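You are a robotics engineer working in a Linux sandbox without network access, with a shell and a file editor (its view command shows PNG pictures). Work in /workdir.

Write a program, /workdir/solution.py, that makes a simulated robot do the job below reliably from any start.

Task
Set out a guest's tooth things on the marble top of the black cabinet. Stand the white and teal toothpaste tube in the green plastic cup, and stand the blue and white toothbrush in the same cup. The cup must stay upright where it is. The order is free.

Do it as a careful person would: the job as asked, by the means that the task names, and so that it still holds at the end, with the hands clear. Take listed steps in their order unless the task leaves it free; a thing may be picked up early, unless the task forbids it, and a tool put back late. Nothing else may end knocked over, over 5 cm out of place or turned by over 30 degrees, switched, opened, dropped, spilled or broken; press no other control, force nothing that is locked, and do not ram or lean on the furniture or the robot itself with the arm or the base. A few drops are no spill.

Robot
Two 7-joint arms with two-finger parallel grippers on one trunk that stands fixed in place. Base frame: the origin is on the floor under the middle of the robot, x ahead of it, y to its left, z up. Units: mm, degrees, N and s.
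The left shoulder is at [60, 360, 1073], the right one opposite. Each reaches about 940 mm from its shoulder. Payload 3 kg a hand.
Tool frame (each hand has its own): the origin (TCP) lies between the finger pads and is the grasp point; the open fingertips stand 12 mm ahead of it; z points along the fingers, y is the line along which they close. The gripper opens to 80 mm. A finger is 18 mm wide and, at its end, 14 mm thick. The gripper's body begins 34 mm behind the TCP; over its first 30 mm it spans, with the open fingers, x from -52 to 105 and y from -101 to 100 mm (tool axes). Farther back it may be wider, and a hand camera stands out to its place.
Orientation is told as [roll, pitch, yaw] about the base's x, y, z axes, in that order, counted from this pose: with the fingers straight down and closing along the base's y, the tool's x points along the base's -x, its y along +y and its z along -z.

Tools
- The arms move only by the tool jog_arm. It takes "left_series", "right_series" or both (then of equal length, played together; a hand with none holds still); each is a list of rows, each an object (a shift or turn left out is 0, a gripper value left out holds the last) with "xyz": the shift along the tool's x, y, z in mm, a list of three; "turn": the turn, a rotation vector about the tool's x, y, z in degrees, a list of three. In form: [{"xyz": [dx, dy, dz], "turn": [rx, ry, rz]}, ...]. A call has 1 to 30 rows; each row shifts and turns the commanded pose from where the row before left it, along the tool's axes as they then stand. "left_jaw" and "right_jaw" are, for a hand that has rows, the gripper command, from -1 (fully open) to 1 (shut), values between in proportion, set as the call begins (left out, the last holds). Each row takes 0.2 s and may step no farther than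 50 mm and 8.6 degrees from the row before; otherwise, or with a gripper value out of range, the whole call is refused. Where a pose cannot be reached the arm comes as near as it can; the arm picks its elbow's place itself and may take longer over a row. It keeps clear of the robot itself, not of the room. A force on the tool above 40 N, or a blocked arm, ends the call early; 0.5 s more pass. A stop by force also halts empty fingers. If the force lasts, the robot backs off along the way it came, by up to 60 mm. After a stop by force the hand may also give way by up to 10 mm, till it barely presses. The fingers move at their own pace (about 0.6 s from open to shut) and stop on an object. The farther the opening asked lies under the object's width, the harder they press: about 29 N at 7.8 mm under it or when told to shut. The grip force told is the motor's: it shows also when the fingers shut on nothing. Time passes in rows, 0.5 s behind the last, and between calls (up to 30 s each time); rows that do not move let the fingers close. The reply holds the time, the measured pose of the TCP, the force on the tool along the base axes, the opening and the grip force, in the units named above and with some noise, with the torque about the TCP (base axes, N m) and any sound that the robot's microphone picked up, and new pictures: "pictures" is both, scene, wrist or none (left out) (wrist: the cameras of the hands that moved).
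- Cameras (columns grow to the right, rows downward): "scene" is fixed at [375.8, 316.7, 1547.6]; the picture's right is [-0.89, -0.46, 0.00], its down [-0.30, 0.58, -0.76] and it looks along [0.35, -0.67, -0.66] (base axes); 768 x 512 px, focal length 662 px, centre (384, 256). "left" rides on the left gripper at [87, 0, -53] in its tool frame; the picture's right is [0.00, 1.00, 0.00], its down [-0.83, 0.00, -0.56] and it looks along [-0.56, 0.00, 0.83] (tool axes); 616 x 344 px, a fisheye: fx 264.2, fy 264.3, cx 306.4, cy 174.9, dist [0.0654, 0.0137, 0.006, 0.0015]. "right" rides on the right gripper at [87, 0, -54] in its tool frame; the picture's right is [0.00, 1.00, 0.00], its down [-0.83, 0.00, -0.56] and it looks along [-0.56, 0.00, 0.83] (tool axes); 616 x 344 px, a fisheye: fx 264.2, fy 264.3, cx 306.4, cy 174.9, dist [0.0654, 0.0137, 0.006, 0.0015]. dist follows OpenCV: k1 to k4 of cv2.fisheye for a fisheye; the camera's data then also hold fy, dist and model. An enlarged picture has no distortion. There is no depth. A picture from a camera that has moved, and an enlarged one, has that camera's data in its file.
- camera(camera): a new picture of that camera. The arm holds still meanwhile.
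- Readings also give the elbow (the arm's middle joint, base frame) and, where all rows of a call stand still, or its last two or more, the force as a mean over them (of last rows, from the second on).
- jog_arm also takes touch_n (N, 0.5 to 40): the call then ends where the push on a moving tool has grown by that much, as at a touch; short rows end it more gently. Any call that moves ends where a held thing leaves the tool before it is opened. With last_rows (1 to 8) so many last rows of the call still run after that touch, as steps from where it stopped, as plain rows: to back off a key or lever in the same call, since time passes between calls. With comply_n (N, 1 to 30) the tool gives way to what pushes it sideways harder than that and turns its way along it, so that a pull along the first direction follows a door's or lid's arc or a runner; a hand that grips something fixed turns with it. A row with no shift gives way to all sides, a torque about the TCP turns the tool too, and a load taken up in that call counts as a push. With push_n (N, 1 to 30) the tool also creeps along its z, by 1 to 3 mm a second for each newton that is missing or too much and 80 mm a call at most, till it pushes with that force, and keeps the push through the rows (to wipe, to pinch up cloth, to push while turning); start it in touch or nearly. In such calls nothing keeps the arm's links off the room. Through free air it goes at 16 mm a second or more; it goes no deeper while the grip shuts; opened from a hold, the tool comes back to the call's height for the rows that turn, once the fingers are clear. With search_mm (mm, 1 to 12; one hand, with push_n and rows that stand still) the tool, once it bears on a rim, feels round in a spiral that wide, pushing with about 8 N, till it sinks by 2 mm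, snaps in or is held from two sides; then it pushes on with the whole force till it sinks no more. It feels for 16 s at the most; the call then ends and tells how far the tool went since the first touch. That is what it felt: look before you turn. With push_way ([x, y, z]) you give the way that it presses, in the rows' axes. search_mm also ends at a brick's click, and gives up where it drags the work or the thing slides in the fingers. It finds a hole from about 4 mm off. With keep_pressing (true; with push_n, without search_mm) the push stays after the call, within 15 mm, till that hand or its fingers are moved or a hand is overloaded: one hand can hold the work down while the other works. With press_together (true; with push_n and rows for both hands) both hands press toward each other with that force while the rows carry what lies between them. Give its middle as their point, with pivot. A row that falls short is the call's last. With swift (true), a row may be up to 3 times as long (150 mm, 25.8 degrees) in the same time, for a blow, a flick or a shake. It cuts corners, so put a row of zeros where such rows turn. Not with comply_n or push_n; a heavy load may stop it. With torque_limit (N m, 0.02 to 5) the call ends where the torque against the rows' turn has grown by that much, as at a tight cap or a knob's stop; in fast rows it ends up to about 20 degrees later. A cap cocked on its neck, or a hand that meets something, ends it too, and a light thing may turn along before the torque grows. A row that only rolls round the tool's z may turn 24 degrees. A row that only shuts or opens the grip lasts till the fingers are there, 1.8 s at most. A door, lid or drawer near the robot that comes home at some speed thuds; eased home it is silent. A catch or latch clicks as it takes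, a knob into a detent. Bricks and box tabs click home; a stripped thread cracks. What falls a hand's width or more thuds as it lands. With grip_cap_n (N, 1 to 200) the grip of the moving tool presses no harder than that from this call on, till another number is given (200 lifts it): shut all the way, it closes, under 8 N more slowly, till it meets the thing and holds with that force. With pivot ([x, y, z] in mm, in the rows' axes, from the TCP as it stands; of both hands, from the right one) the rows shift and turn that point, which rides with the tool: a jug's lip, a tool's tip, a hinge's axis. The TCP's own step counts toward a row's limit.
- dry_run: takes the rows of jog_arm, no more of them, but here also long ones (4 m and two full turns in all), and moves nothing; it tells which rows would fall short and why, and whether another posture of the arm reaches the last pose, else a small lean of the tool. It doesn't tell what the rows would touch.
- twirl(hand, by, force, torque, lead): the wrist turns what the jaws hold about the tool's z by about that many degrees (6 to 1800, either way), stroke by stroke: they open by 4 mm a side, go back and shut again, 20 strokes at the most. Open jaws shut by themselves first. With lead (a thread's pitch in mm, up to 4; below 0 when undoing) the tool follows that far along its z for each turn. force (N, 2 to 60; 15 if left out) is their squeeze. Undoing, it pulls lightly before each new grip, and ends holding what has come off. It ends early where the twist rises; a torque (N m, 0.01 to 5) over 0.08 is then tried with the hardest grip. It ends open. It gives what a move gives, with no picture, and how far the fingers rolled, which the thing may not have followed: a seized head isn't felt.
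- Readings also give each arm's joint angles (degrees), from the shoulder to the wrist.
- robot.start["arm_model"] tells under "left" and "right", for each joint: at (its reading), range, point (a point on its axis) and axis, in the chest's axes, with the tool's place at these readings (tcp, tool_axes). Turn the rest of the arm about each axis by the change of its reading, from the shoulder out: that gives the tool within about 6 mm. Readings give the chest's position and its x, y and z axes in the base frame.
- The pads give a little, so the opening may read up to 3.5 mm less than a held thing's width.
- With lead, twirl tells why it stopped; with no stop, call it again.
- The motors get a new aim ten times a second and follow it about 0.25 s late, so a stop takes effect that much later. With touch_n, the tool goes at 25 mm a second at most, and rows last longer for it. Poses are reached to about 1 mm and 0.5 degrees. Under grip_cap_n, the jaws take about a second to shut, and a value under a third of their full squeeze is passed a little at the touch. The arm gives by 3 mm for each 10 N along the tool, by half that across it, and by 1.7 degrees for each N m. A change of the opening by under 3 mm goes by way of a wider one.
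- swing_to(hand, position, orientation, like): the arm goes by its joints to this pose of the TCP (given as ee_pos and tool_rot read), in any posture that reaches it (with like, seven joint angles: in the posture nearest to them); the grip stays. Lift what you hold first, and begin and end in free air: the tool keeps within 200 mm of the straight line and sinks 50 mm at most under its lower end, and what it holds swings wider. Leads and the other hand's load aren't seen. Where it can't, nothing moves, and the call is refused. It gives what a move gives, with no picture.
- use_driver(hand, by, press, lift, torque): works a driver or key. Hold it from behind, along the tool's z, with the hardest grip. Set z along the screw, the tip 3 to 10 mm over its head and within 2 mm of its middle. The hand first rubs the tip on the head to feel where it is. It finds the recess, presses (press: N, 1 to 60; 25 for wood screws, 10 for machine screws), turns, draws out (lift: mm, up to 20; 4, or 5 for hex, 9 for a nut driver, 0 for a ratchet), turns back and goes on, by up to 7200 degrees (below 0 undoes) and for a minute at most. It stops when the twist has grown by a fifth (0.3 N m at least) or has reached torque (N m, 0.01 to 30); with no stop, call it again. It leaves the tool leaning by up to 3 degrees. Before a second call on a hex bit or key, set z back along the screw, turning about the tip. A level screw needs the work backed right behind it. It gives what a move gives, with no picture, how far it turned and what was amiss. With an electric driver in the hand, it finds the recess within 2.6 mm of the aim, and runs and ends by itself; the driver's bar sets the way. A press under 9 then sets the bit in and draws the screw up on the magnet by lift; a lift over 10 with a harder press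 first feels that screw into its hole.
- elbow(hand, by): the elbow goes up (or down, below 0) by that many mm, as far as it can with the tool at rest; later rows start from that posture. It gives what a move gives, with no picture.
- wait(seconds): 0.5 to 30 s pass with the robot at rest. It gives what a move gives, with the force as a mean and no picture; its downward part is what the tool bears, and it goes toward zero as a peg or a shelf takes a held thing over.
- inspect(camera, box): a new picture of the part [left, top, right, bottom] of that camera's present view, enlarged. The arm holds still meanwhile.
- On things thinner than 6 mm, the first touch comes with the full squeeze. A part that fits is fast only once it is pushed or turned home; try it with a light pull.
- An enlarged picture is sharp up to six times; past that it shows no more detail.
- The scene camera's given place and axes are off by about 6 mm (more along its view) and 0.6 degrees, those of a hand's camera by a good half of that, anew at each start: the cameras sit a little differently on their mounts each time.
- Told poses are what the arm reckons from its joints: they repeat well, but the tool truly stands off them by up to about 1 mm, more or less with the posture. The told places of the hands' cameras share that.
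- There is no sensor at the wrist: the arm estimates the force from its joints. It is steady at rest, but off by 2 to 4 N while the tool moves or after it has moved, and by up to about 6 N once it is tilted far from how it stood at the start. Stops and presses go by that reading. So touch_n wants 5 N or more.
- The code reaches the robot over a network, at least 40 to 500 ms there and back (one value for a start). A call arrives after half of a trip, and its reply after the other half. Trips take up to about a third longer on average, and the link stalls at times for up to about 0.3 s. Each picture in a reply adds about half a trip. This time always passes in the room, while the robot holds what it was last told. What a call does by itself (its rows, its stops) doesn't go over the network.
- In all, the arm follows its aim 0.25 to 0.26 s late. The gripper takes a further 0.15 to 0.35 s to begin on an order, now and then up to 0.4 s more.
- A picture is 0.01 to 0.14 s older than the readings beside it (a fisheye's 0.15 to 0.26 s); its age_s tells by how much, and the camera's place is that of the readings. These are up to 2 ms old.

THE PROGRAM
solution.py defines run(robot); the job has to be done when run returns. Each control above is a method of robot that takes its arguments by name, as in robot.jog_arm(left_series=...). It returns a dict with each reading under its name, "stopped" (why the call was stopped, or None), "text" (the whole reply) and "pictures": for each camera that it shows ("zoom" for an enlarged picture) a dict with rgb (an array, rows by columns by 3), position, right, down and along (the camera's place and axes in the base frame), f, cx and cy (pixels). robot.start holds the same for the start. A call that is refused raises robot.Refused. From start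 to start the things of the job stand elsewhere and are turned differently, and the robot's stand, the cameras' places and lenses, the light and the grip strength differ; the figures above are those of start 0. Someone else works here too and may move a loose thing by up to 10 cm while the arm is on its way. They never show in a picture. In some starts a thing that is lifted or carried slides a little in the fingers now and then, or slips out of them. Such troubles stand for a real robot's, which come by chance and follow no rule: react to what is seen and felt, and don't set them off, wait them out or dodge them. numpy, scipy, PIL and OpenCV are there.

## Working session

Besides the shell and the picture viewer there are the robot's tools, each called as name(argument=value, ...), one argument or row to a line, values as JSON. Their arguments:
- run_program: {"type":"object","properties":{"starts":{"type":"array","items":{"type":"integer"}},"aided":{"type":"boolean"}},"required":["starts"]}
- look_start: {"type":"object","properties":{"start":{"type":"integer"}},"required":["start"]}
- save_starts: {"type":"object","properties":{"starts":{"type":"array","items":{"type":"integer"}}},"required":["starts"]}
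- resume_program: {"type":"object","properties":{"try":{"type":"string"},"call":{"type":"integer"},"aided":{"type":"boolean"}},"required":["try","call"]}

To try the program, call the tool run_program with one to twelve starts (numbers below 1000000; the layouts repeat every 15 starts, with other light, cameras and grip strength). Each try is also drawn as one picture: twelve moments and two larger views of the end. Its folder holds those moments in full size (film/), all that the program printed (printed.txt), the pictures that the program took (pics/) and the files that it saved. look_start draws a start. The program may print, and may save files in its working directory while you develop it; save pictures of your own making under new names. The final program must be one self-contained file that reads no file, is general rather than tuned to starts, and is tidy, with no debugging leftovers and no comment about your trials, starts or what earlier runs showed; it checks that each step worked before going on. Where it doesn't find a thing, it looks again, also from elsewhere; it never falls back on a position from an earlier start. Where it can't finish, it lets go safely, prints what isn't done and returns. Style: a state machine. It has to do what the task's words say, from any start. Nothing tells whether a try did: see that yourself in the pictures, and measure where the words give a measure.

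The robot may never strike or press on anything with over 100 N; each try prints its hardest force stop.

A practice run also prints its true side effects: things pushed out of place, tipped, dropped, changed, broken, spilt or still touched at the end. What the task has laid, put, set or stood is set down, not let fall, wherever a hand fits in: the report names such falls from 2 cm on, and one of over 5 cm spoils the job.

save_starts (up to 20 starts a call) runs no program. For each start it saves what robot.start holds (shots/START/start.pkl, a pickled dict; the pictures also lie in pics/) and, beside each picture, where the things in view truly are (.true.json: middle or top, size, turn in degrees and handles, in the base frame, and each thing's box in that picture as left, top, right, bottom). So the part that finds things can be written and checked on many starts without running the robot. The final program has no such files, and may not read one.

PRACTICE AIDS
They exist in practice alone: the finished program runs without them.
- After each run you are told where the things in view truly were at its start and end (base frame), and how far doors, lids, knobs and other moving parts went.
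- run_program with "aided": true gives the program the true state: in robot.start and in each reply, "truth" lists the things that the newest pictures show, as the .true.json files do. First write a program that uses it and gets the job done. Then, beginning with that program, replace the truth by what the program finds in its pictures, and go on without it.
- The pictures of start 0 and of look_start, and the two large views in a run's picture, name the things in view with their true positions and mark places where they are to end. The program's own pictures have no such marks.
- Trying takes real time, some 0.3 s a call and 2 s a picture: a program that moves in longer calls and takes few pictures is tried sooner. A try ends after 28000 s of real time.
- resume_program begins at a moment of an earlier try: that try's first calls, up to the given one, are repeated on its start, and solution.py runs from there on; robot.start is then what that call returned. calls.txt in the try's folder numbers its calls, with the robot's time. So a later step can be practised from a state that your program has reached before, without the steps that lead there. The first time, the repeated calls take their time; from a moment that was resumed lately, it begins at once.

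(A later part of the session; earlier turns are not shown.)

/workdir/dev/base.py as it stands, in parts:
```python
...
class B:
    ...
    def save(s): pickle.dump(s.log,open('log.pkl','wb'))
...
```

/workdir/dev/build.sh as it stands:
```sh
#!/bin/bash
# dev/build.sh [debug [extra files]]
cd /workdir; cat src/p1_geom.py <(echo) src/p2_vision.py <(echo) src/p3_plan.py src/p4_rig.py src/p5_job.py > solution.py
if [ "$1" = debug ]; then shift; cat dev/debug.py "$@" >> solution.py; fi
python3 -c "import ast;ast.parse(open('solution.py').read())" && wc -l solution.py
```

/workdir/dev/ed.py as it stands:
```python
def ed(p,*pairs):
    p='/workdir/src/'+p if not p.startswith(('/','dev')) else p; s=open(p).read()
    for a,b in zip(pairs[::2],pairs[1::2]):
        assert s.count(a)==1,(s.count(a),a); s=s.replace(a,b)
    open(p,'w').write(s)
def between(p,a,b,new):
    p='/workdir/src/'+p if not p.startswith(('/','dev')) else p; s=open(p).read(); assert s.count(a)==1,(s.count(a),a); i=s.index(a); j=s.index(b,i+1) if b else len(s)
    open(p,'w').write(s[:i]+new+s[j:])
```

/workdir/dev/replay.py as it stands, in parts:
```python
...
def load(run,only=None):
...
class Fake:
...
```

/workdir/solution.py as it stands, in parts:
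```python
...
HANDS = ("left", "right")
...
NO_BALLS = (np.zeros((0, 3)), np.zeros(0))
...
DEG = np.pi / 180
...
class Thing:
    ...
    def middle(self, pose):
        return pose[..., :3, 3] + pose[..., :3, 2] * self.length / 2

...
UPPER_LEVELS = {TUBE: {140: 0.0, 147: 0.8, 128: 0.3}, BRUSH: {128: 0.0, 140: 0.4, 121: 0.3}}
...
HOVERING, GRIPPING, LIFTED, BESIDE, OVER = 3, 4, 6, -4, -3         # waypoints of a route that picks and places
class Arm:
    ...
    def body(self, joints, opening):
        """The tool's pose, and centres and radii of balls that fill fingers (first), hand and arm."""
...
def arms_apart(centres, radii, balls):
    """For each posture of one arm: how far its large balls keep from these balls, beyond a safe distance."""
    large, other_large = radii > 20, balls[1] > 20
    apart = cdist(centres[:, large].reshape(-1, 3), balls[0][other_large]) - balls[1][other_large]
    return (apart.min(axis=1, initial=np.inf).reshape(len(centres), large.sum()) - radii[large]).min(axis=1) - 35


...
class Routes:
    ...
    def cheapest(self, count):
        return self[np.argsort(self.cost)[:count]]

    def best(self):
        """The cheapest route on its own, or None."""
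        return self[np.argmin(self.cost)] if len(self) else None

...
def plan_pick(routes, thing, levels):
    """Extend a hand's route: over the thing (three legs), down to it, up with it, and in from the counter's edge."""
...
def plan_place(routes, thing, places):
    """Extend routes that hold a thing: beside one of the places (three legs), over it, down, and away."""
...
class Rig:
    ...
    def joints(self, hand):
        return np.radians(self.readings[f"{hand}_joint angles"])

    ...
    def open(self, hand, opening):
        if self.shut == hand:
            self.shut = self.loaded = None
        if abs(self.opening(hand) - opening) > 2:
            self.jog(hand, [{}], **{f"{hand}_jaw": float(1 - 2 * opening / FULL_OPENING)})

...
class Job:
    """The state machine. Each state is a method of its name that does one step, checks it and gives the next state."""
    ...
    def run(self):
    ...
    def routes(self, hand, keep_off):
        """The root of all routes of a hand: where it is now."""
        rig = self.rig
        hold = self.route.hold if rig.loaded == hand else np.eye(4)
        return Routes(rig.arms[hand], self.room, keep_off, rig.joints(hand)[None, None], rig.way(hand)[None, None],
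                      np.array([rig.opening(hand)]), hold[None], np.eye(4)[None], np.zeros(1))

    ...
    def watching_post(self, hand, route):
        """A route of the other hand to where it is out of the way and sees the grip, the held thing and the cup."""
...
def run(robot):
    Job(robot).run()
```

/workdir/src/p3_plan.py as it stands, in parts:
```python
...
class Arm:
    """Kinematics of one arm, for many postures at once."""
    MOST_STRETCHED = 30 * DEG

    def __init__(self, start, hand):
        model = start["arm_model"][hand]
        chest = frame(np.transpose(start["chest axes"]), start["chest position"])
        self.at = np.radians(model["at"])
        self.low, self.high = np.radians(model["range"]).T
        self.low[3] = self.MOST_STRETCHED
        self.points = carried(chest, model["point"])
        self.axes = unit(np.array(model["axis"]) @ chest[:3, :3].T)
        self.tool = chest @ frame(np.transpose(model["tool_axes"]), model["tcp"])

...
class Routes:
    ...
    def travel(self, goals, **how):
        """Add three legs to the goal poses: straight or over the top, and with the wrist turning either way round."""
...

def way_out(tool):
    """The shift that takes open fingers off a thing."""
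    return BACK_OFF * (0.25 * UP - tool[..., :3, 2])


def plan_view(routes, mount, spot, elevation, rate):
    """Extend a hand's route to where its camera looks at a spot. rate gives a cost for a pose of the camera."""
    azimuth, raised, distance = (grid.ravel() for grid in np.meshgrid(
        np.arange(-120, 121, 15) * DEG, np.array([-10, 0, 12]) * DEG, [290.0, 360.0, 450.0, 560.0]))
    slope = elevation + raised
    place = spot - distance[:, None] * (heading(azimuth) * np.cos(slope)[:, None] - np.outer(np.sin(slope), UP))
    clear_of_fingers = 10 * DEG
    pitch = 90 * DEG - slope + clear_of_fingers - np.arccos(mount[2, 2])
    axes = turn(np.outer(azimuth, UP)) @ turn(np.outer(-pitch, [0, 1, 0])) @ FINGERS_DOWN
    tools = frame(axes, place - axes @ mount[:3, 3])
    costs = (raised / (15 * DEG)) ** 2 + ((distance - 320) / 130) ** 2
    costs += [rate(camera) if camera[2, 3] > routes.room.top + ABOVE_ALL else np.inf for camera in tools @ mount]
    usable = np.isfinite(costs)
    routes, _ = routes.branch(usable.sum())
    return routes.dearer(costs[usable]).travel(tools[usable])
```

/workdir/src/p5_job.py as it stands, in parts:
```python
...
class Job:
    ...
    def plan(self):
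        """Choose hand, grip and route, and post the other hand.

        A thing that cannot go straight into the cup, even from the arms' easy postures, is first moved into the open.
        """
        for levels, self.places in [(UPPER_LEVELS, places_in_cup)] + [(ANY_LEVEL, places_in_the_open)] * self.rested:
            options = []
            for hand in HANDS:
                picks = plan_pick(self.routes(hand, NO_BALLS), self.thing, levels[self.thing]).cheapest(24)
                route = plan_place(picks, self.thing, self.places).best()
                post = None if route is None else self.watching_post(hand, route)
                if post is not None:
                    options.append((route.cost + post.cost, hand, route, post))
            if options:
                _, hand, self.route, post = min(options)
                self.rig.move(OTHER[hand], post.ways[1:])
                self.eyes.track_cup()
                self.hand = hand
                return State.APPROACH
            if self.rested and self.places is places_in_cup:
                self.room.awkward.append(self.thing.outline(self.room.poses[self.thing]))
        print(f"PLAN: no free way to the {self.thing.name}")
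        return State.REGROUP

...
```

View /workdir/dev/v.png

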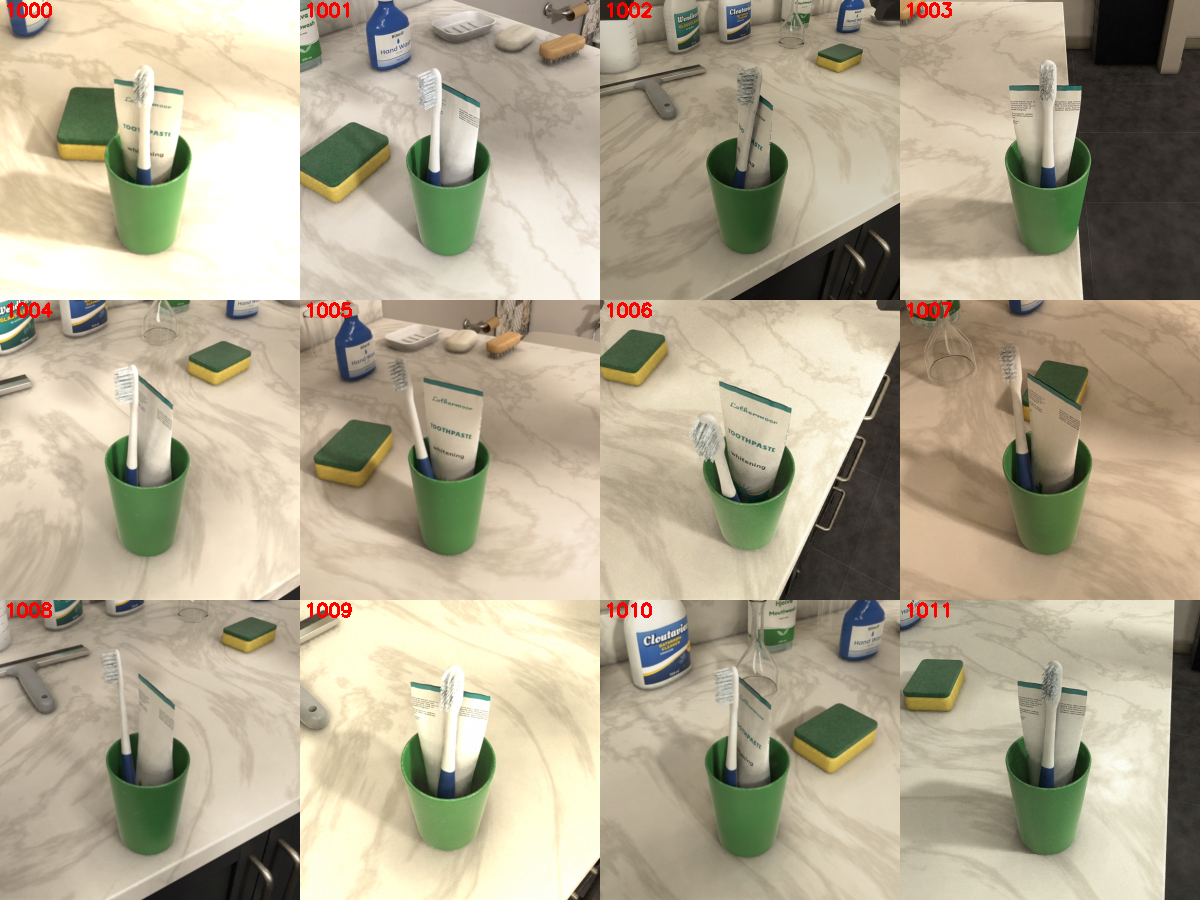

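View /workdir/runs/017_start1006/film.png

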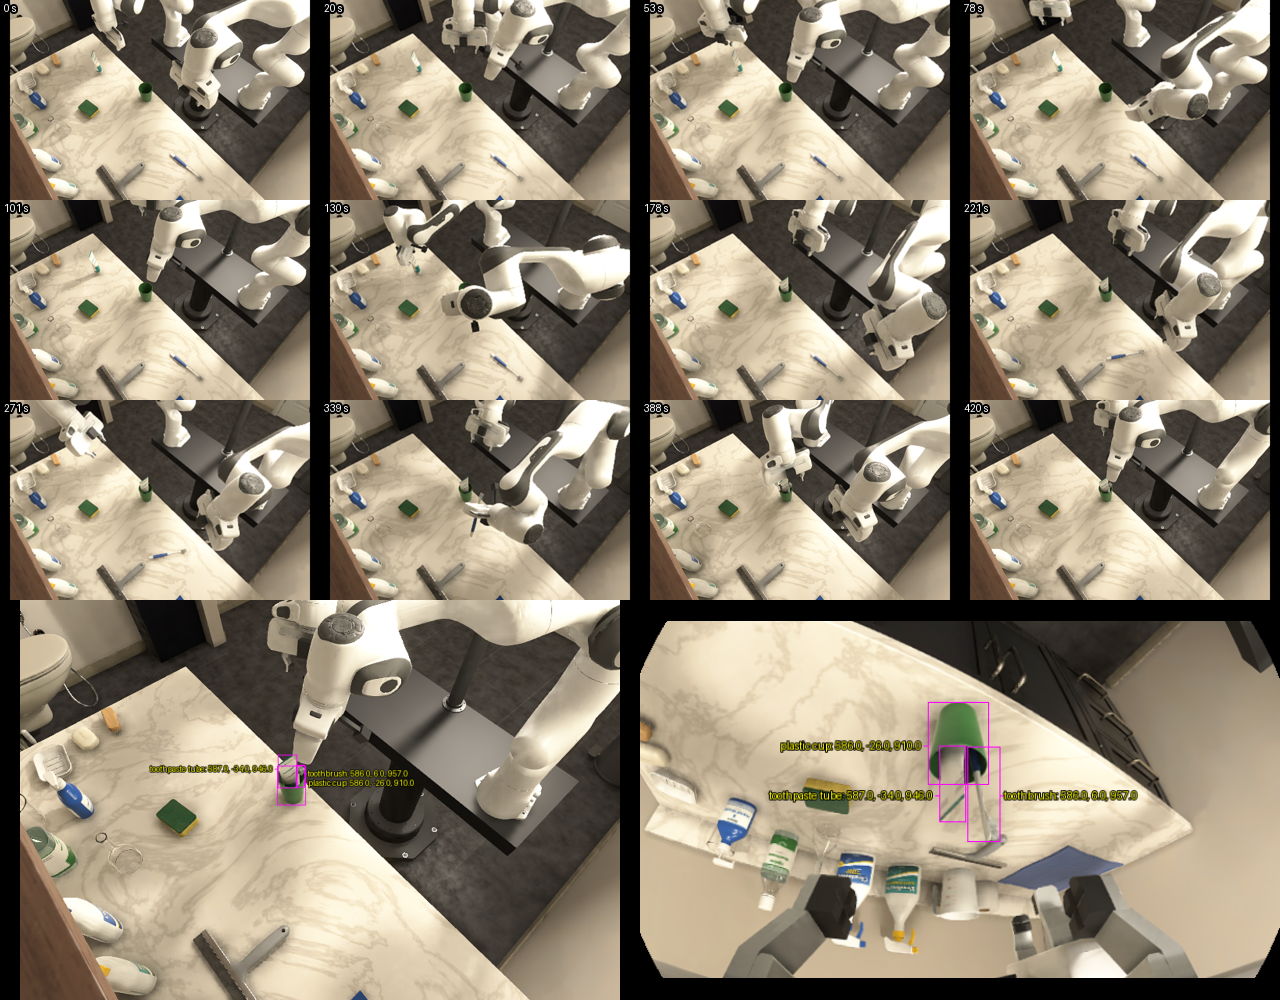

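```bash
cd /workdir && grep -hE "places_|^PLAN:" runs/016_start24[49]/printed.txt runs/015_start2{29,34}/printed.txt | cut -c1-150; cat > dev/r249.py <<'EOF'
import sys,io,contextlib,pickle; sys.path.insert(0,'/workdir/dev')
from replay import *
L=load(sys.argv[1],only=range(0,75))
exec(open(f'/workdir/runs/{sys.argv[1]}/solution.py').read())
_plan=Job.plan
def plan(self):
    with contextlib.redirect_stdout(sys.stderr):
        th=self.thing; print('PLAN at',len(_S.log)-1,th.middle(self.room.poses[th]).round(1),'edge',self.room.edge)
        self.places=places_in_cup
        for hand in HANDS:
            picks=plan_pick(self.routes(hand,NO_BALLS),th,UPPER_LEVELS[th])
            a=plan_place(picks.cheapest(24),th,places_in_cup); b=plan_place(picks,th,places_in_cup)
            print('  ',hand,'joints',np.degrees(self.rig.joints(hand)).round(),'picks',len(picks),'routes',len(a),'all',len(b))
            seen=set()
            for i in np.argsort(b.cost):
                r=b[i]; key=tuple(np.degrees(r.ways[OVER,3:]).round().tolist())
                if key in seen: continue
                seen.add(key); p=self.watching_post(hand,r)
                print('     ',round(r.cost,1),'grip',np.degrees(r.ways[GRIPPING,3:]).round(),'place',key,'post',None if p is None else round(p.cost,1))
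                if len(seen)>3: break
    raise SystemExit
Job.plan=plan
with contextlib.redirect_stdout(io.StringIO()): run(Fake(L))
EOF
python3 dev/r249.py 016_start249; python3 dev/r249.py 016_start244;  python3 dev/r249.py 015_start229; python3 dev/r249.py 015_start234
```

```text
    right places_in_the_open cost 2.3 width 11.1 level 138 grip [-0. -0. 15.] place [-0. -0. 18.] watch [-166.  288.  260.]
    right places_in_cup cost 12.9 width 10.5 level 140 grip [  6. -19.  18.] place [ 10. -17.  30.] watch [-65. 249. 381.]
    left places_in_cup cost 6.5 width 8.0 level 140 grip [   0.   -0. -101.] place [-78. -45. -60.] watch [-264. -154.  320.]
PLAN: no free way to the toothpaste tube
    right places_in_cup cost 1.9 width 10.5 level 140 grip [ -2. -10. -11.] place [ -0. -10.  -0.] watch [ -0. 333. 266.]
    left places_in_cup cost 4.6 width 8.0 level 140 grip [   0.   -0. -152.] place [-90.  -0. -90.] watch [-304.    0.  321.]
    left places_in_cup cost 4.7 width 8.0 level 140 grip [   0.   -0. -148.] place [-90.  -0. -90.] watch [-305.    0.  320.]
    right places_in_cup cost 10.7 width 10.5 level 140 grip [  5. -19.  14.] place [ 10. -17.  30.] watch [-65. 249. 379.]
    left places_in_cup cost 3.8 width 8.0 level 140 grip [   0.   -0. -101.] place [-78. -45. -60.] watch [-265. -152.  319.]
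    right places_in_cup cost 2.3 width 10.5 level 140 grip [ -2. -10. -12.] place [ -0. -10.  -0.] watch [ -1. 334. 263.]
    left places_in_cup cost 6.9 width 8.0 level 140 grip [   0.   -0. -153.] place [-90.  -0. -90.] watch [-305.   -1.  319.]
    left places_in_cup cost 9.0 width 8.0 level 140 grip [   0.   -0. -131.] place [-90.  -0. -90.] watch [-305.   -0.  320.]PLAN at 43 [ 857.3 -427.5  942.5] edge 566.0
   left joints [42. 46.  9. 27. -7. 82.  1.] picks 0 routes 0 all 0
   right joints [-40.  29.  39.  79. -10.  65. -34.] picks 36 routes 822 all 1146
      2.0 grip [ -2. -10. -12.] place (-0.0, -10.0, -0.0) post None
      2.6 grip [ -2. -10. -12.] place (-0.0, 10.0, 180.0) post None
      2.7 grip [ -4. -20. -12.] place (-0.0, -20.0, -0.0) post None
      2.7 grip [ -2. -10. -12.] place (3.0, -10.0, 15.0) post None
PLAN at 45 [ 756.2 -289.7  942.5] edge 566.0
   left joints [ 26.  30.  16.  71.   1.  56. -22.] picks 0 routes 0 all 0
   right joints [ -6.   3.   6. 109.   9.  54. -34.] picks 234 routes 0 all 1632
      4.2 grip [  8. -29.  15.] place (-0.0, -30.0, -0.0) post 5.3
      4.3 grip [  8. -29.  15.] place (8.0, -29.0, 15.0) post 5.3
      6.2 grip [ 10. -39.  15.] place (-0.0, -40.0, -0.0) post 5.0
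      6.2 grip [ 29.   8. 105.] place (29.0, -8.0, 75.0) post 0.9
PLAN at 34 [ 755.5 -291.1  942.5] edge 566.0
   left joints [32. 22. 15. 90. -8. 37.  4.] picks 0 routes 0 all 0
   right joints [  8.   2. -14. 112.  22.  53. -62.] picks 234 routes 18 all 1668
      4.0 grip [  7. -29.  14.] place (-0.0, -30.0, -0.0) post 5.4
      4.3 grip [  7. -29.  14.] place (8.0, -29.0, 15.0) post 5.4
      6.1 grip [ 29.   7. 104.] place (29.0, -8.0, 75.0) post 1.3
      6.2 grip [ 10. -39.  14.] place (-0.0, -40.0, -0.0) post 5.2
PLAN at 31 [ 858.8 -428.2  942.5] edge 566.0
   left joints [42. 44.  6. 47. -4. 57.  1.] picks 0 routes 0 all 0
   right joints [ -6.  28. -13.  76.  28.  68. -71.] picks 36 routes 864 all 1260
      2.3 grip [ -2. -10. -12.] place (-0.0, -10.0, -0.0) post 6.1
      2.8 grip [ -4. -20. -12.] place (-0.0, -20.0, -0.0) post 6.1
      2.9 grip [ -2. -10. -12.] place (-0.0, 10.0, 180.0) post 5.9
      3.1 grip [ -2. -10. -12.] place (3.0, -10.0, 15.0) post 5.9
```

```bash
cd /workdir; cat > dev/r249b.py <<'EOF'
import sys,io,contextlib,pickle; sys.path.insert(0,'/workdir/dev')
from replay import *
L=load(sys.argv[1],only=range(0,75))
exec(open(f'/workdir/runs/{sys.argv[1]}/solution.py').read())
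_pv=plan_view
def plan_view(routes,*a):
    r=_pv(routes,*a); b=r.best()
    with contextlib.redirect_stdout(sys.stderr):
        _,c,rad=routes.arm.body(routes.joints[:,0],80.)
        print('view at',len(_S.log)-1,'from',np.degrees(routes.joints[0,0]).round(),routes.ways[0,0,:3].round(),'apart',arms_apart(c,rad,routes.keep_off).round(),'n',len(r),'' if b is None else (round(b.cost,1),np.degrees(b.joints[-1]).round()))
    return r
def plan(self):
    th=self.thing; self.places=places_in_cup
    r=plan_place(plan_pick(self.routes('right',NO_BALLS),th,UPPER_LEVELS[th]).cheapest(24),th,places_in_cup).best()
    print(self.watching_post('right',r) is not None,file=sys.stderr); raise SystemExit
Job.plan=plan
with contextlib.redirect_stdout(io.StringIO()): run(Fake(L))
EOF
python3 dev/r249b.py 016_start249 2>&1 | tail -6 | sed 's/np.float64//; s/array//'
```

```text
view at 35 from [-38. -50.  22. 139.  17.  89. -23.] [ 369. -380. 1200.] apart [290.] n 295 ((0.3), ([-35., -20.,  51., 114.,  19.,  69., -20.]))
view at 36 from [ -5. -45.   1. 140.   1.  86.  -4.] [ 370.  380. 1201.] apart [305.] n 58 ((1.0), ([ 19.,  11.,  11., 102.,  15.,  54., -52.]))
view at 39 from [-34. -19.  50. 115.  18.  69. -19.] [ 546. -144. 1199.] apart [34.] n 150 ((0.3), ([-41.,  29.,  40.,  80., -10.,  65., -34.]))
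view at 40 from [ 19.  11.  12. 102.  15.  55. -52.] [ 616.    6. 1122.] apart [328.] n 1 ((14.1), ([41., 42.,  9., 33., -6., 79.,  1.]))
view at 43 from [42. 46.  9. 27. -7. 82.  1.] [ 626. -195. 1286.] apart [70.] n 0 
False
```

```bash
cd /workdir && python3 - <<'EOF'
import sys; sys.path.insert(0,'/workdir/dev')
from ed import *
ed('p3_plan.py',
'''    MOST_STRETCHED = 30 * DEG
''','''    ELBOW, MOST_STRETCHED, AT_EASE = 3, 30 * DEG, 42 * DEG
''','self.low[3] = ','self.low[self.ELBOW] = ',
'''    return routes.dearer(costs[usable]).travel(tools[usable])''','''    routes = routes.dearer(costs[usable]).travel(tools[usable])
    return routes[routes.joints[:, -1, Arm.ELBOW] > Arm.AT_EASE]''',
'''def way_out(tool):''','''def plan_fetch(routes, thing, levels, places):
    """The best route that picks a thing and places it, or None. Dearer grips are tried where they may gain much."""
    picks = plan_pick(routes, thing, levels).cheapest(160)
    routes, dearer = plan_place(picks[:24], thing, places), picks[24:]
    return (routes + plan_place(dearer[dearer.cost < routes.cost.min(initial=np.inf) - 4], thing, places)).best()


def way_out(tool):''')
ed('p5_job.py',
'''                picks = plan_pick(self.routes(hand, NO_BALLS), self.thing, levels[self.thing]).cheapest(24)
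                route = plan_place(picks, self.thing, self.places).best()
''','''                route = plan_fetch(self.routes(hand, NO_BALLS), self.thing, levels[self.thing], self.places)
''')
EOF
dev/build.sh; awk 'length>120' solution.py; cat /tmp/mc_a.txt /tmp/mc_b.txt > /tmp/mc_old.txt
cd dev; export OMP_NUM_THREADS=1; (timeout 560 python3 tplan3.py 300 322 > /tmp/mc_a.txt 2>&1 &  timeout 560 python3 tplan3.py 322 345 > /tmp/mc_b.txt 2>&1; wait); cat /tmp/mc_a.txt /tmp/mc_b.txt > /tmp/mc_new.txt; for f in old new; do echo $f n $(wc -l < /tmp/mc_$f.txt) open $(grep -c open /tmp/mc_$f.txt) none $(grep -c NONE /tmp/mc_$f.txt) fail $(grep -cE "FAIL|Error|\[the" /tmp/mc_$f.txt) secs $(grep -o '[0-9]*s$' /tmp/mc_$f.txt | tr -d s | sort -n | awk '{a[NR]=$1} END{print a[int(NR/2)], a[NR]}'); done
```

```text
1531 solution.py
old n 45 open 10 none 9 fail 0 secs 6 13
new n 45 open 10 none 9 fail 0 secs 6 14
```

```bash
cd /workdir && wc -l solution.py && diff solution.py dev/final_017.py; cat dev/brief.sh; python3 -c "import ast;ast.parse(open('solution.py').read())"; ls runs | tail -15
```

```text
1531 solution.py
627c627
<     ELBOW, MOST_STRETCHED, AT_EASE = 3, 30 * DEG, 42 * DEG
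---
>     MOST_STRETCHED = 30 * DEG
634c634
<         self.low[self.ELBOW] = self.MOST_STRETCHED
---
>         self.low[3] = self.MOST_STRETCHED
932,938d931
< def plan_fetch(routes, thing, levels, places):
<     """The best route that picks a thing and places it, or None. Dearer grips are tried where they may gain much."""
<     picks = plan_pick(routes, thing, levels).cheapest(160)
<     routes, dearer = plan_place(picks[:24], thing, places), picks[24:]
<     return (routes + plan_place(dearer[dearer.cost < routes.cost.min(initial=np.inf) - 4], thing, places)).best()
< 
< 
958,959c951
<     routes = routes.dearer(costs[usable]).travel(tools[usable])
<     return routes[routes.joints[:, -1, Arm.ELBOW] > Arm.AT_EASE]
---
>     return routes.dearer(costs[usable]).travel(tools[usable])
1308c1300,1301
<                 route = plan_fetch(self.routes(hand, NO_BALLS), self.thing, levels[self.thing], self.places)
---
>                 picks = plan_pick(self.routes(hand, NO_BALLS), self.thing, levels[self.thing]).cheapest(24)
>                 route = plan_place(picks, self.thing, self.places).best()
#!/bin/bash
# one line per try: setbacks in order, and the last word
for d in /workdir/runs/$1*; do echo "$(basename $d | sed 's/.*start//'): $(grep -E "^[A-Z_]+:|^Done|^Not|Trace|Error|in_the_open" $d/printed.txt | sed -E 's/the toothbrush/B/; s/the toothpaste tube/T/; s/.*in_the_open.*/open/; s/^Done.*/Done/; s/the fingers are empty/empty/; s/ is not between the fingers/ gone/; s/ is no longer where it was/ moved/' | cut -c1-60 | tr '\n' '|')"; done
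016_start244
016_start249
016_start252
017_start1000
017_start1001
017_start1002
017_start1003
017_start1004
017_start1005
017_start1006
017_start1007
017_start1008
017_start1009
017_start1010
017_start1011
```

run_program(
  starts=[1012,1013,1014,1015,1016,1017,1018,1019,1020,1021,1022,1024],
)

```text
start 1012: the program ran to its end; ended at 170 s after 104 calls; force stops 0; side effects: none; picture: runs/018_start1012/film.png
truly, at the start (base frame, mm): toothpaste tube middle [626.0, -85.0, 942.0], turned -119.0 degrees; beaker top [777.0, -34.0, 864.0], turned -164.0 degrees; toothbrush middle [528.0, 142.0, 868.0], turned -57.0 degrees; squeegee middle [870.0, 200.0, 872.0], turned -90.0 degrees; plastic cup middle [777.0, -34.0, 910.0], turned -164.0 degrees; sponge middle [820.0, -220.0, 876.0]
truly, at the end (base frame, mm): toothpaste tube middle [778.0, -41.0, 946.0], turned -180.0 degrees; beaker top [777.0, -34.0, 864.0], turned -164.0 degrees; toothbrush middle [780.0, -2.0, 958.0], turned 70.0 degrees; plastic cup middle [777.0, -34.0, 910.0], turned -164.0 degrees; sponge middle [820.0, -220.0, 876.0]; squeegee middle [870.0, 200.0, 872.0], turned -90.0 degrees; bud vase middle [980.0, -200.0, 935.0], turned -90.0 degrees; glass spray trigger middle [1079.0, 90.0, 1085.0], turned to -0.0 degrees (shut 0.0, open 20.0); bathroom spray trigger middle [1087.0, -56.0, 1085.0], turned to -0.0 degrees (shut 0.0, open 20.0); soap dispenser pump middle [1000.0, -420.0, 1018.0], slid to -0.0 (shut 0.0, open 13.0); lid middle [1110.0, -310.0, 1061.0], turned -90.0 degrees
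truly, parts that move: bathroom spray trigger turns from 0 (shut) to 20 (open) degrees: -0 at the start, -0 to -0 on the way, -0 at the end; glass spray trigger turns from 0 (shut) to 20 (open) degrees: -0 at the start, -0 to -0 on the way, -0 at the end; soap dispenser pump slides from 0 (shut) to 13 (open) mm: -0 at the start, -0 to -0 on the way, -0 at the end; left cupboard door turns from 0 (shut) to 105 (open) degrees: 0 at the start, 0 to 0 on the way, 0 at the end
Done: the tube and the brush stand in the cup.

start 1013: the program ran to its end; ended at 158 s after 106 calls; force stops 0; side effects: none; picture: runs/018_start1013/film.png
truly, at the start (base frame, mm): toothpaste tube middle [605.0, -262.0, 942.0], turned 27.0 degrees; beaker top [817.0, -135.0, 864.0], turned -171.0 degrees; toothbrush middle [606.0, -41.0, 868.0], turned 6.0 degrees; squeegee middle [920.0, 150.0, 872.0], turned -90.0 degrees; plastic cup middle [817.0, -135.0, 910.0], turned -171.0 degrees
truly, at the end (base frame, mm): toothpaste tube middle [818.0, -138.0, 946.0], turned 0.0 degrees; beaker top [817.0, -135.0, 864.0], turned -171.0 degrees; toothbrush middle [817.0, -115.0, 959.0], turned -60.0 degrees; plastic cup middle [817.0, -135.0, 910.0], turned -171.0 degrees; sponge middle [870.0, -270.0, 876.0]; soap dispenser pump middle [1050.0, -470.0, 1018.0], slid to -0.0 (shut 0.0, open 13.0); bud vase middle [1030.0, -250.0, 935.0], turned -90.0 degrees; squeegee middle [920.0, 150.0, 872.0], turned -90.0 degrees; glass spray trigger middle [1129.0, 40.0, 1085.0], turned to -0.0 degrees (shut 0.0, open 20.0); lid middle [1160.0, -360.0, 1061.0], turned -90.0 degrees
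truly, parts that move: soap dispenser pump slides from 0 (shut) to 13 (open) mm: -0 at the start, -0 to -0 on the way, -0 at the end; glass spray trigger turns from 0 (shut) to 20 (open) degrees: -0 at the start, -0 to -0 on the way, -0 at the end; bathroom spray trigger turns from 0 (shut) to 20 (open) degrees: -0 at the start, -0 to -0 on the way, -0 at the end; left cupboard door turns from 0 (shut) to 105 (open) degrees: 0 at the start, 0 to 0 on the way, 0 at the end; right cupboard door turns from 0 (shut) to 105 (open) degrees: 0 at the start, 0 to 0 on the way, 0 at the end
Done: the tube and the brush stand in the cup.

start 1014: the program ran to its end; ended at 295 s after 196 calls; force stops 0; side effects: none; picture: runs/018_start1014/film.png
truly, at the start (base frame, mm): toothpaste tube middle [858.0, -428.0, 942.0], turned -12.0 degrees; beaker top [642.0, -97.0, 864.0], turned -123.0 degrees; toothbrush middle [721.0, 263.0, 868.0], turned -153.0 degrees; plastic cup middle [642.0, -97.0, 910.0], turned -123.0 degrees
truly, at the end (base frame, mm): toothpaste tube middle [644.0, -103.0, 946.0], turned 15.0 degrees; beaker top [642.0, -97.0, 864.0], turned -123.0 degrees; toothbrush middle [657.0, -74.0, 952.0], turned 13.0 degrees; plastic cup middle [642.0, -97.0, 910.0], turned -123.0 degrees
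truly, parts that move: soap dispenser pump slides from 0 (shut) to 13 (open) mm: -0 at the start, -0 to -0 on the way, -0 at the end; top right drawer slides from 0 (shut) to 420 (open) mm: 0 at the start, 0 to 0 on the way, 0 at the end; bathroom spray trigger turns from 0 (shut) to 20 (open) degrees: -0 at the start, -0 to -0 on the way, -0 at the end; top left drawer slides from 0 (shut) to 420 (open) mm: -0 at the start, -0 to -0 on the way, -0 at the end; left cupboard door turns from 0 (shut) to 105 (open) degrees: 0 at the start, 0 to 0 on the way, 0 at the end
CARRY: the fingers are empty
CARRY: the fingers are empty
GRIP: the toothbrush is not between the fingers
Done: the tube and the brush stand in the cup.

start 1015: the program ran to its end; ended at 123 s after 104 calls; force stops 0; side effects: none; picture: runs/018_start1015/film.png
truly, at the start (base frame, mm): toothpaste tube middle [625.0, -250.0, 942.0], turned -124.0 degrees; beaker top [722.0, -154.0, 864.0], turned -22.0 degrees; toothbrush middle [558.0, 30.0, 868.0], turned -115.0 degrees; plastic cup middle [722.0, -154.0, 910.0], turned -22.0 degrees; sponge middle [820.0, -270.0, 876.0]
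truly, at the end (base frame, mm): toothpaste tube middle [724.0, -161.0, 946.0], turned -180.0 degrees; beaker top [722.0, -154.0, 864.0], turned -22.0 degrees; toothbrush middle [724.0, -122.0, 957.0], turned 77.0 degrees; plastic cup middle [722.0, -154.0, 910.0], turned -22.0 degrees; sponge middle [820.0, -270.0, 876.0]; bud vase middle [980.0, -250.0, 935.0], turned -90.0 degrees; soap dispenser pump middle [1000.0, -470.0, 1018.0], slid to -0.0 (shut 0.0, open 13.0)
truly, parts that move: glass spray trigger turns from 0 (shut) to 20 (open) degrees: -0 at the start, -0 to -0 on the way, -0 at the end; bathroom spray trigger turns from 0 (shut) to 20 (open) degrees: -0 at the start, -0 to -0 on the way, -0 at the end; soap dispenser pump slides from 0 (shut) to 13 (open) mm: -0 at the start, -0 to -0 on the way, -0 at the end; left cupboard door turns from 0 (shut) to 105 (open) degrees: 0 at the start, 0 to 0 on the way, 0 at the end
Done: the tube and the brush stand in the cup.

start 1016: the program ran to its end; ended at 159 s after 118 calls; force stops 0; side effects: none; picture: runs/018_start1016/film.png
truly, at the start (base frame, mm): toothpaste tube middle [849.0, -358.0, 942.0], turned -5.0 degrees; beaker top [719.0, -241.0, 864.0], turned 123.0 degrees; toothbrush middle [665.0, 362.0, 868.0], turned -53.0 degrees; plastic cup middle [719.0, -241.0, 910.0], turned 123.0 degrees; sponge middle [870.0, -220.0, 876.0]
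truly, at the end (base frame, mm): toothpaste tube middle [721.0, -246.0, 946.0], turned 0.0 degrees; beaker top [719.0, -241.0, 864.0], turned 123.0 degrees; toothbrush middle [719.0, -222.0, 959.0], turned -98.0 degrees; plastic cup middle [719.0, -241.0, 910.0], turned 123.0 degrees; sponge middle [870.0, -220.0, 876.0]; soap dispenser pump middle [1050.0, -420.0, 1018.0], slid to -0.0 (shut 0.0, open 13.0)
truly, parts that move: soap dispenser pump slides from 0 (shut) to 13 (open) mm: -0 at the start, -0 to -0 on the way, -0 at the end; top right drawer slides from 0 (shut) to 420 (open) mm: 0 at the start, 0 to 0 on the way, 0 at the end; bathroom spray trigger turns from 0 (shut) to 20 (open) degrees: -0 at the start, -0 to -0 on the way, -0 at the end; glass spray trigger turns from 0 (shut) to 20 (open) degrees: -0 at the start, -0 to -0 on the way, -0 at the end; top left drawer slides from 0 (shut) to 420 (open) mm: -0 at the start, -0 to -0 on the way, -0 at the end; middle left drawer slides from 0 (shut) to 420 (open) mm: 0 at the start, 0 to 0 on the way, 0 at the end
GRIP: the toothbrush is not between the fingers
Done: the tube and the brush stand in the cup.

start 1017: the program ran to its end; ended at 125 s after 100 calls; force stops 0; side effects: none; picture: runs/018_start1017/film.png
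truly, at the start (base frame, mm): toothpaste tube middle [617.0, -345.0, 942.0], turned -177.0 degrees; beaker top [523.0, 147.0, 864.0], turned 144.0 degrees; toothbrush middle [654.0, 358.0, 868.0], turned -38.0 degrees; plastic cup middle [523.0, 147.0, 910.0], turned 144.0 degrees; sponge middle [820.0, -270.0, 876.0]
truly, at the end (base frame, mm): toothpaste tube middle [523.0, 143.0, 946.0], turned 180.0 degrees; beaker top [523.0, 147.0, 864.0], turned 144.0 degrees; toothbrush middle [528.0, 177.0, 958.0], turned 62.0 degrees; plastic cup middle [523.0, 147.0, 910.0], turned 144.0 degrees
truly, parts that move: soap dispenser pump slides from 0 (shut) to 13 (open) mm: -0 at the start, -0 to -0 on the way, -0 at the end; top right drawer slides from 0 (shut) to 420 (open) mm: 0 at the start, 0 to 0 on the way, 0 at the end; top left drawer slides from 0 (shut) to 420 (open) mm: -0 at the start, -0 to -0 on the way, -0 at the end; middle left drawer slides from 0 (shut) to 420 (open) mm: 0 at the start, 0 to 0 on the way, 0 at the end
Done: the tube and the brush stand in the cup.

start 1018: the program ran to its end; ended at 146 s after 116 calls; force stops 0; side effects: none; picture: runs/018_start1018/film.png
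truly, at the start (base frame, mm): toothpaste tube middle [711.0, -350.0, 942.0], turned 64.0 degrees; beaker top [561.0, -194.0, 864.0], turned -169.0 degrees; toothbrush middle [730.0, -55.0, 868.0], turned -174.0 degrees; plastic cup middle [561.0, -194.0, 910.0], turned -169.0 degrees; sponge middle [870.0, -270.0, 876.0]
truly, at the end (base frame, mm): toothpaste tube middle [563.0, -198.0, 946.0], turned 0.0 degrees; beaker top [561.0, -194.0, 864.0], turned -169.0 degrees; toothbrush middle [561.0, -174.0, 959.0], turned -93.0 degrees; plastic cup middle [561.0, -194.0, 910.0], turned -169.0 degrees
truly, parts that move: soap dispenser pump slides from 0 (shut) to 13 (open) mm: -0 at the start, -0 to -0 on the way, -0 at the end; top right drawer slides from 0 (shut) to 420 (open) mm: 0 at the start, 0 to 0 on the way, 0 at the end; right cupboard door turns from 0 (shut) to 105 (open) degrees: 0 at the start, 0 to 0 on the way, 0 at the end
APPROACH: the toothbrush is no longer where it was
Done: the tube and the brush stand in the cup.

start 1019: the program ran to its end; ended at 156 s after 102 calls; force stops 0; side effects: none; picture: runs/018_start1019/film.png
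truly, at the start (base frame, mm): toothpaste tube middle [672.0, -113.0, 942.0], turned -36.0 degrees; beaker top [688.0, 56.0, 864.0], turned -146.0 degrees; toothbrush middle [712.0, 409.0, 868.0], turned -76.0 degrees; plastic cup middle [688.0, 56.0, 910.0], turned -146.0 degrees; sponge middle [920.0, -220.0, 876.0]
truly, at the end (base frame, mm): toothpaste tube middle [689.0, 50.0, 946.0], turned 0.0 degrees; beaker top [688.0, 56.0, 864.0], turned -146.0 degrees; toothbrush middle [689.0, 73.0, 959.0], turned -94.0 degrees; plastic cup middle [688.0, 56.0, 910.0], turned -146.0 degrees; sponge middle [920.0, -220.0, 876.0]
truly, parts that move: top left drawer slides from 0 (shut) to 420 (open) mm: -0 at the start, -0 to -0 on the way, -0 at the end; middle left drawer slides from 0 (shut) to 420 (open) mm: 0 at the start, 0 to 0 on the way, 0 at the end
Done: the tube and the brush stand in the cup.

start 1020: the program ran to its end; ended at 222 s after 176 calls; force stops 0; side effects: none; picture: runs/018_start1020/film.png
truly, at the start (base frame, mm): toothpaste tube middle [788.0, -465.0, 942.0], turned 84.0 degrees; beaker top [706.0, -224.0, 864.0], turned -86.0 degrees; toothbrush middle [716.0, -82.0, 868.0], turned -140.0 degrees; plastic cup middle [706.0, -224.0, 910.0], turned -86.0 degrees; squeegee middle [920.0, 150.0, 872.0], turned -90.0 degrees
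truly, at the end (base frame, mm): toothpaste tube middle [705.0, -230.0, 946.0], turned -180.0 degrees; beaker top [706.0, -224.0, 864.0], turned -86.0 degrees; toothbrush middle [707.0, -205.0, 959.0], turned -71.0 degrees; plastic cup middle [706.0, -224.0, 910.0], turned -86.0 degrees; sponge middle [870.0, -270.0, 876.0]
truly, parts that move: soap dispenser pump slides from 0 (shut) to 13 (open) mm: -0 at the start, -0 to -0 on the way, -0 at the end; top right drawer slides from 0 (shut) to 420 (open) mm: 0 at the start, 0 to 0 on the way, 0 at the end; glass spray trigger turns from 0 (shut) to 20 (open) degrees: -0 at the start, -0 to -0 on the way, -0 at the end; bathroom spray trigger turns from 0 (shut) to 20 (open) degrees: -0 at the start, -0 to -0 on the way, -0 at the end; right cupboard door turns from 0 (shut) to 105 (open) degrees: 0 at the start, 0 to 0 on the way, 0 at the end
CARRY: the fingers are empty
CARRY: the fingers are empty
Done: the tube and the brush stand in the cup.

start 1021: the program ran to its end; ended at 185 s after 107 calls; force stops 0; side effects: none; picture: runs/018_start1021/film.png
truly, at the start (base frame, mm): toothpaste tube middle [685.0, -358.0, 942.0], turned -134.0 degrees; beaker top [586.0, -26.0, 864.0], turned 152.0 degrees; toothbrush middle [687.0, 388.0, 868.0], turned 99.0 degrees; plastic cup middle [586.0, -26.0, 910.0], turned 152.0 degrees; sponge middle [870.0, -170.0, 876.0]
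truly, at the end (base frame, mm): toothpaste tube middle [588.0, -32.0, 946.0], turned 179.0 degrees; beaker top [586.0, -26.0, 864.0], turned 152.0 degrees; toothbrush middle [588.0, -13.0, 959.0], turned -75.0 degrees; plastic cup middle [586.0, -26.0, 910.0], turned 152.0 degrees; sponge middle [870.0, -170.0, 876.0]
truly, parts that move: soap dispenser pump slides from 0 (shut) to 13 (open) mm: -0 at the start, -0 to -0 on the way, -0 at the end; top right drawer slides from 0 (shut) to 420 (open) mm: 0 at the start, 0 to 0 on the way, 0 at the end; top left drawer slides from 0 (shut) to 420 (open) mm: -0 at the start, -0 to -0 on the way, -0 at the end; middle left drawer slides from 0 (shut) to 420 (open) mm: 0 at the start, 0 to 0 on the way, 0 at the end
Done: the tube and the brush stand in the cup.

start 1022: the program ran to its end; ended at 180 s after 118 calls; force stops 0; side effects: none; picture: runs/018_start1022/film.png
truly, at the start (base frame, mm): toothpaste tube middle [652.0, -104.0, 942.0], turned -56.0 degrees; beaker top [833.0, -47.0, 864.0], turned 18.0 degrees; toothbrush middle [656.0, 461.0, 868.0], turned 78.0 degrees; plastic cup middle [833.0, -47.0, 910.0], turned 18.0 degrees
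truly, at the end (base frame, mm): toothpaste tube middle [834.0, -55.0, 946.0], turned -16.0 degrees; beaker top [833.0, -47.0, 864.0], turned 18.0 degrees; toothbrush middle [859.0, -45.0, 954.0], turned -44.0 degrees; plastic cup middle [833.0, -47.0, 910.0], turned 18.0 degrees; sponge middle [920.0, -220.0, 876.0]; bud vase middle [1080.0, -200.0, 935.0], turned -90.0 degrees; bathroom spray trigger middle [1187.0, -56.0, 1085.0], turned to -0.0 degrees (shut 0.0, open 20.0); glass spray trigger middle [1179.0, 90.0, 1085.0], turned to -0.0 degrees (shut 0.0, open 20.0)
truly, parts that move: soap dispenser pump slides from 0 (shut) to 13 (open) mm: -0 at the start, -0 to -0 on the way, -0 at the end; bathroom spray trigger turns from 0 (shut) to 20 (open) degrees: -0 at the start, -0 to -0 on the way, -0 at the end; glass spray trigger turns from 0 (shut) to 20 (open) degrees: -0 at the start, -0 to -0 on the way, -0 at the end; top left drawer slides from 0 (shut) to 420 (open) mm: -0 at the start, -0 to -0 on the way, -0 at the end; middle left drawer slides from 0 (shut) to 420 (open) mm: 0 at the start, 0 to 0 on the way, 0 at the end
GRIP: the toothbrush is not between the fingers
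Done: the tube and the brush stand in the cup.

start 1024: the program ran to its end; ended at 186 s after 111 calls; force stops 0; side effects: none; picture: runs/018_start1024/film.png
truly, at the start (base frame, mm): toothpaste tube middle [756.0, -291.0, 942.0], turned 14.0 degrees; beaker top [698.0, 183.0, 864.0], turned -153.0 degrees; toothbrush middle [756.0, 504.0, 868.0], turned -101.0 degrees; plastic cup middle [698.0, 183.0, 910.0], turned -153.0 degrees
truly, at the end (base frame, mm): toothpaste tube middle [700.0, 176.0, 946.0], turned 0.0 degrees; beaker top [699.0, 183.0, 864.0], turned -152.0 degrees; toothbrush middle [696.0, 216.0, 957.0], turned 96.0 degrees; plastic cup middle [699.0, 183.0, 910.0], turned -152.0 degrees; squeegee middle [970.0, 200.0, 872.0], turned -90.0 degrees
truly, parts that move: soap dispenser pump slides from 0 (shut) to 13 (open) mm: -0 at the start, -0 to -0 on the way, -0 at the end; top right drawer slides from 0 (shut) to 420 (open) mm: 0 at the start, 0 to 0 on the way, 0 at the end; top left drawer slides from 0 (shut) to 420 (open) mm: -0 at the start, -0 to -0 on the way, -0 at the end; middle left drawer slides from 0 (shut) to 420 (open) mm: 0 at the start, 0 to 0 on the way, 0 at the end
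APPROACH: the toothbrush is no longer where it was
Done: the tube and the brush stand in the cup.
```

```bash
cd /workdir && cat > dev/endmont.py <<'E'
import sys,glob,re,os
from PIL import Image, ImageDraw
run=sys.argv[1]
ds=sorted(glob.glob(f'runs/{run}_*'))
W,H=480,320
m=Image.new('RGB',(W*4,H*((len(ds)+3)//4)))
for i,d in enumerate(ds):
    ps=sorted(glob.glob(d+'/pics/*.png'),key=lambda p:int(re.match(r'\d+',os.path.basename(p)).group()))
    im=Image.open(ps[-2]).convert('RGB').rotate(180); im.thumbnail((W,H))
    ImageDraw.Draw(im).text((4,4),d.split('start')[-1],fill=(255,0,0))
    m.paste(im,((i%4)*W,(i//4)*H))
m.save('dev/v.png')
E
python3 dev/endmont.py 018; ls runs/018_start1014 runs/018_start1014/film; dev/brief.sh 018
```

```text
runs/018_start1014:
calls.txt
film
film.png
pics
printed.txt
solution.py

runs/018_start1014/film:
00_0s.png
01_14s.png
02_42s.png
03_59s.png
04_72s.png
05_99s.png
06_117s.png
07_147s.png
08_178s.png
09_211s.png
10_264s.png
11_295s.png
1012: Done|
1013: Done|
1014: CARRY: empty|CARRY: empty|GRIP: B gone|Done|
1015: Done|
1016: GRIP: B gone|Done|
1017: Done|
1018: APPROACH: B moved|Done|
1019: Done|
1020: CARRY: empty|CARRY: empty|Done|
1021: Done|
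1022: GRIP: B gone|Done|
1024: APPROACH: B moved|Done|
```

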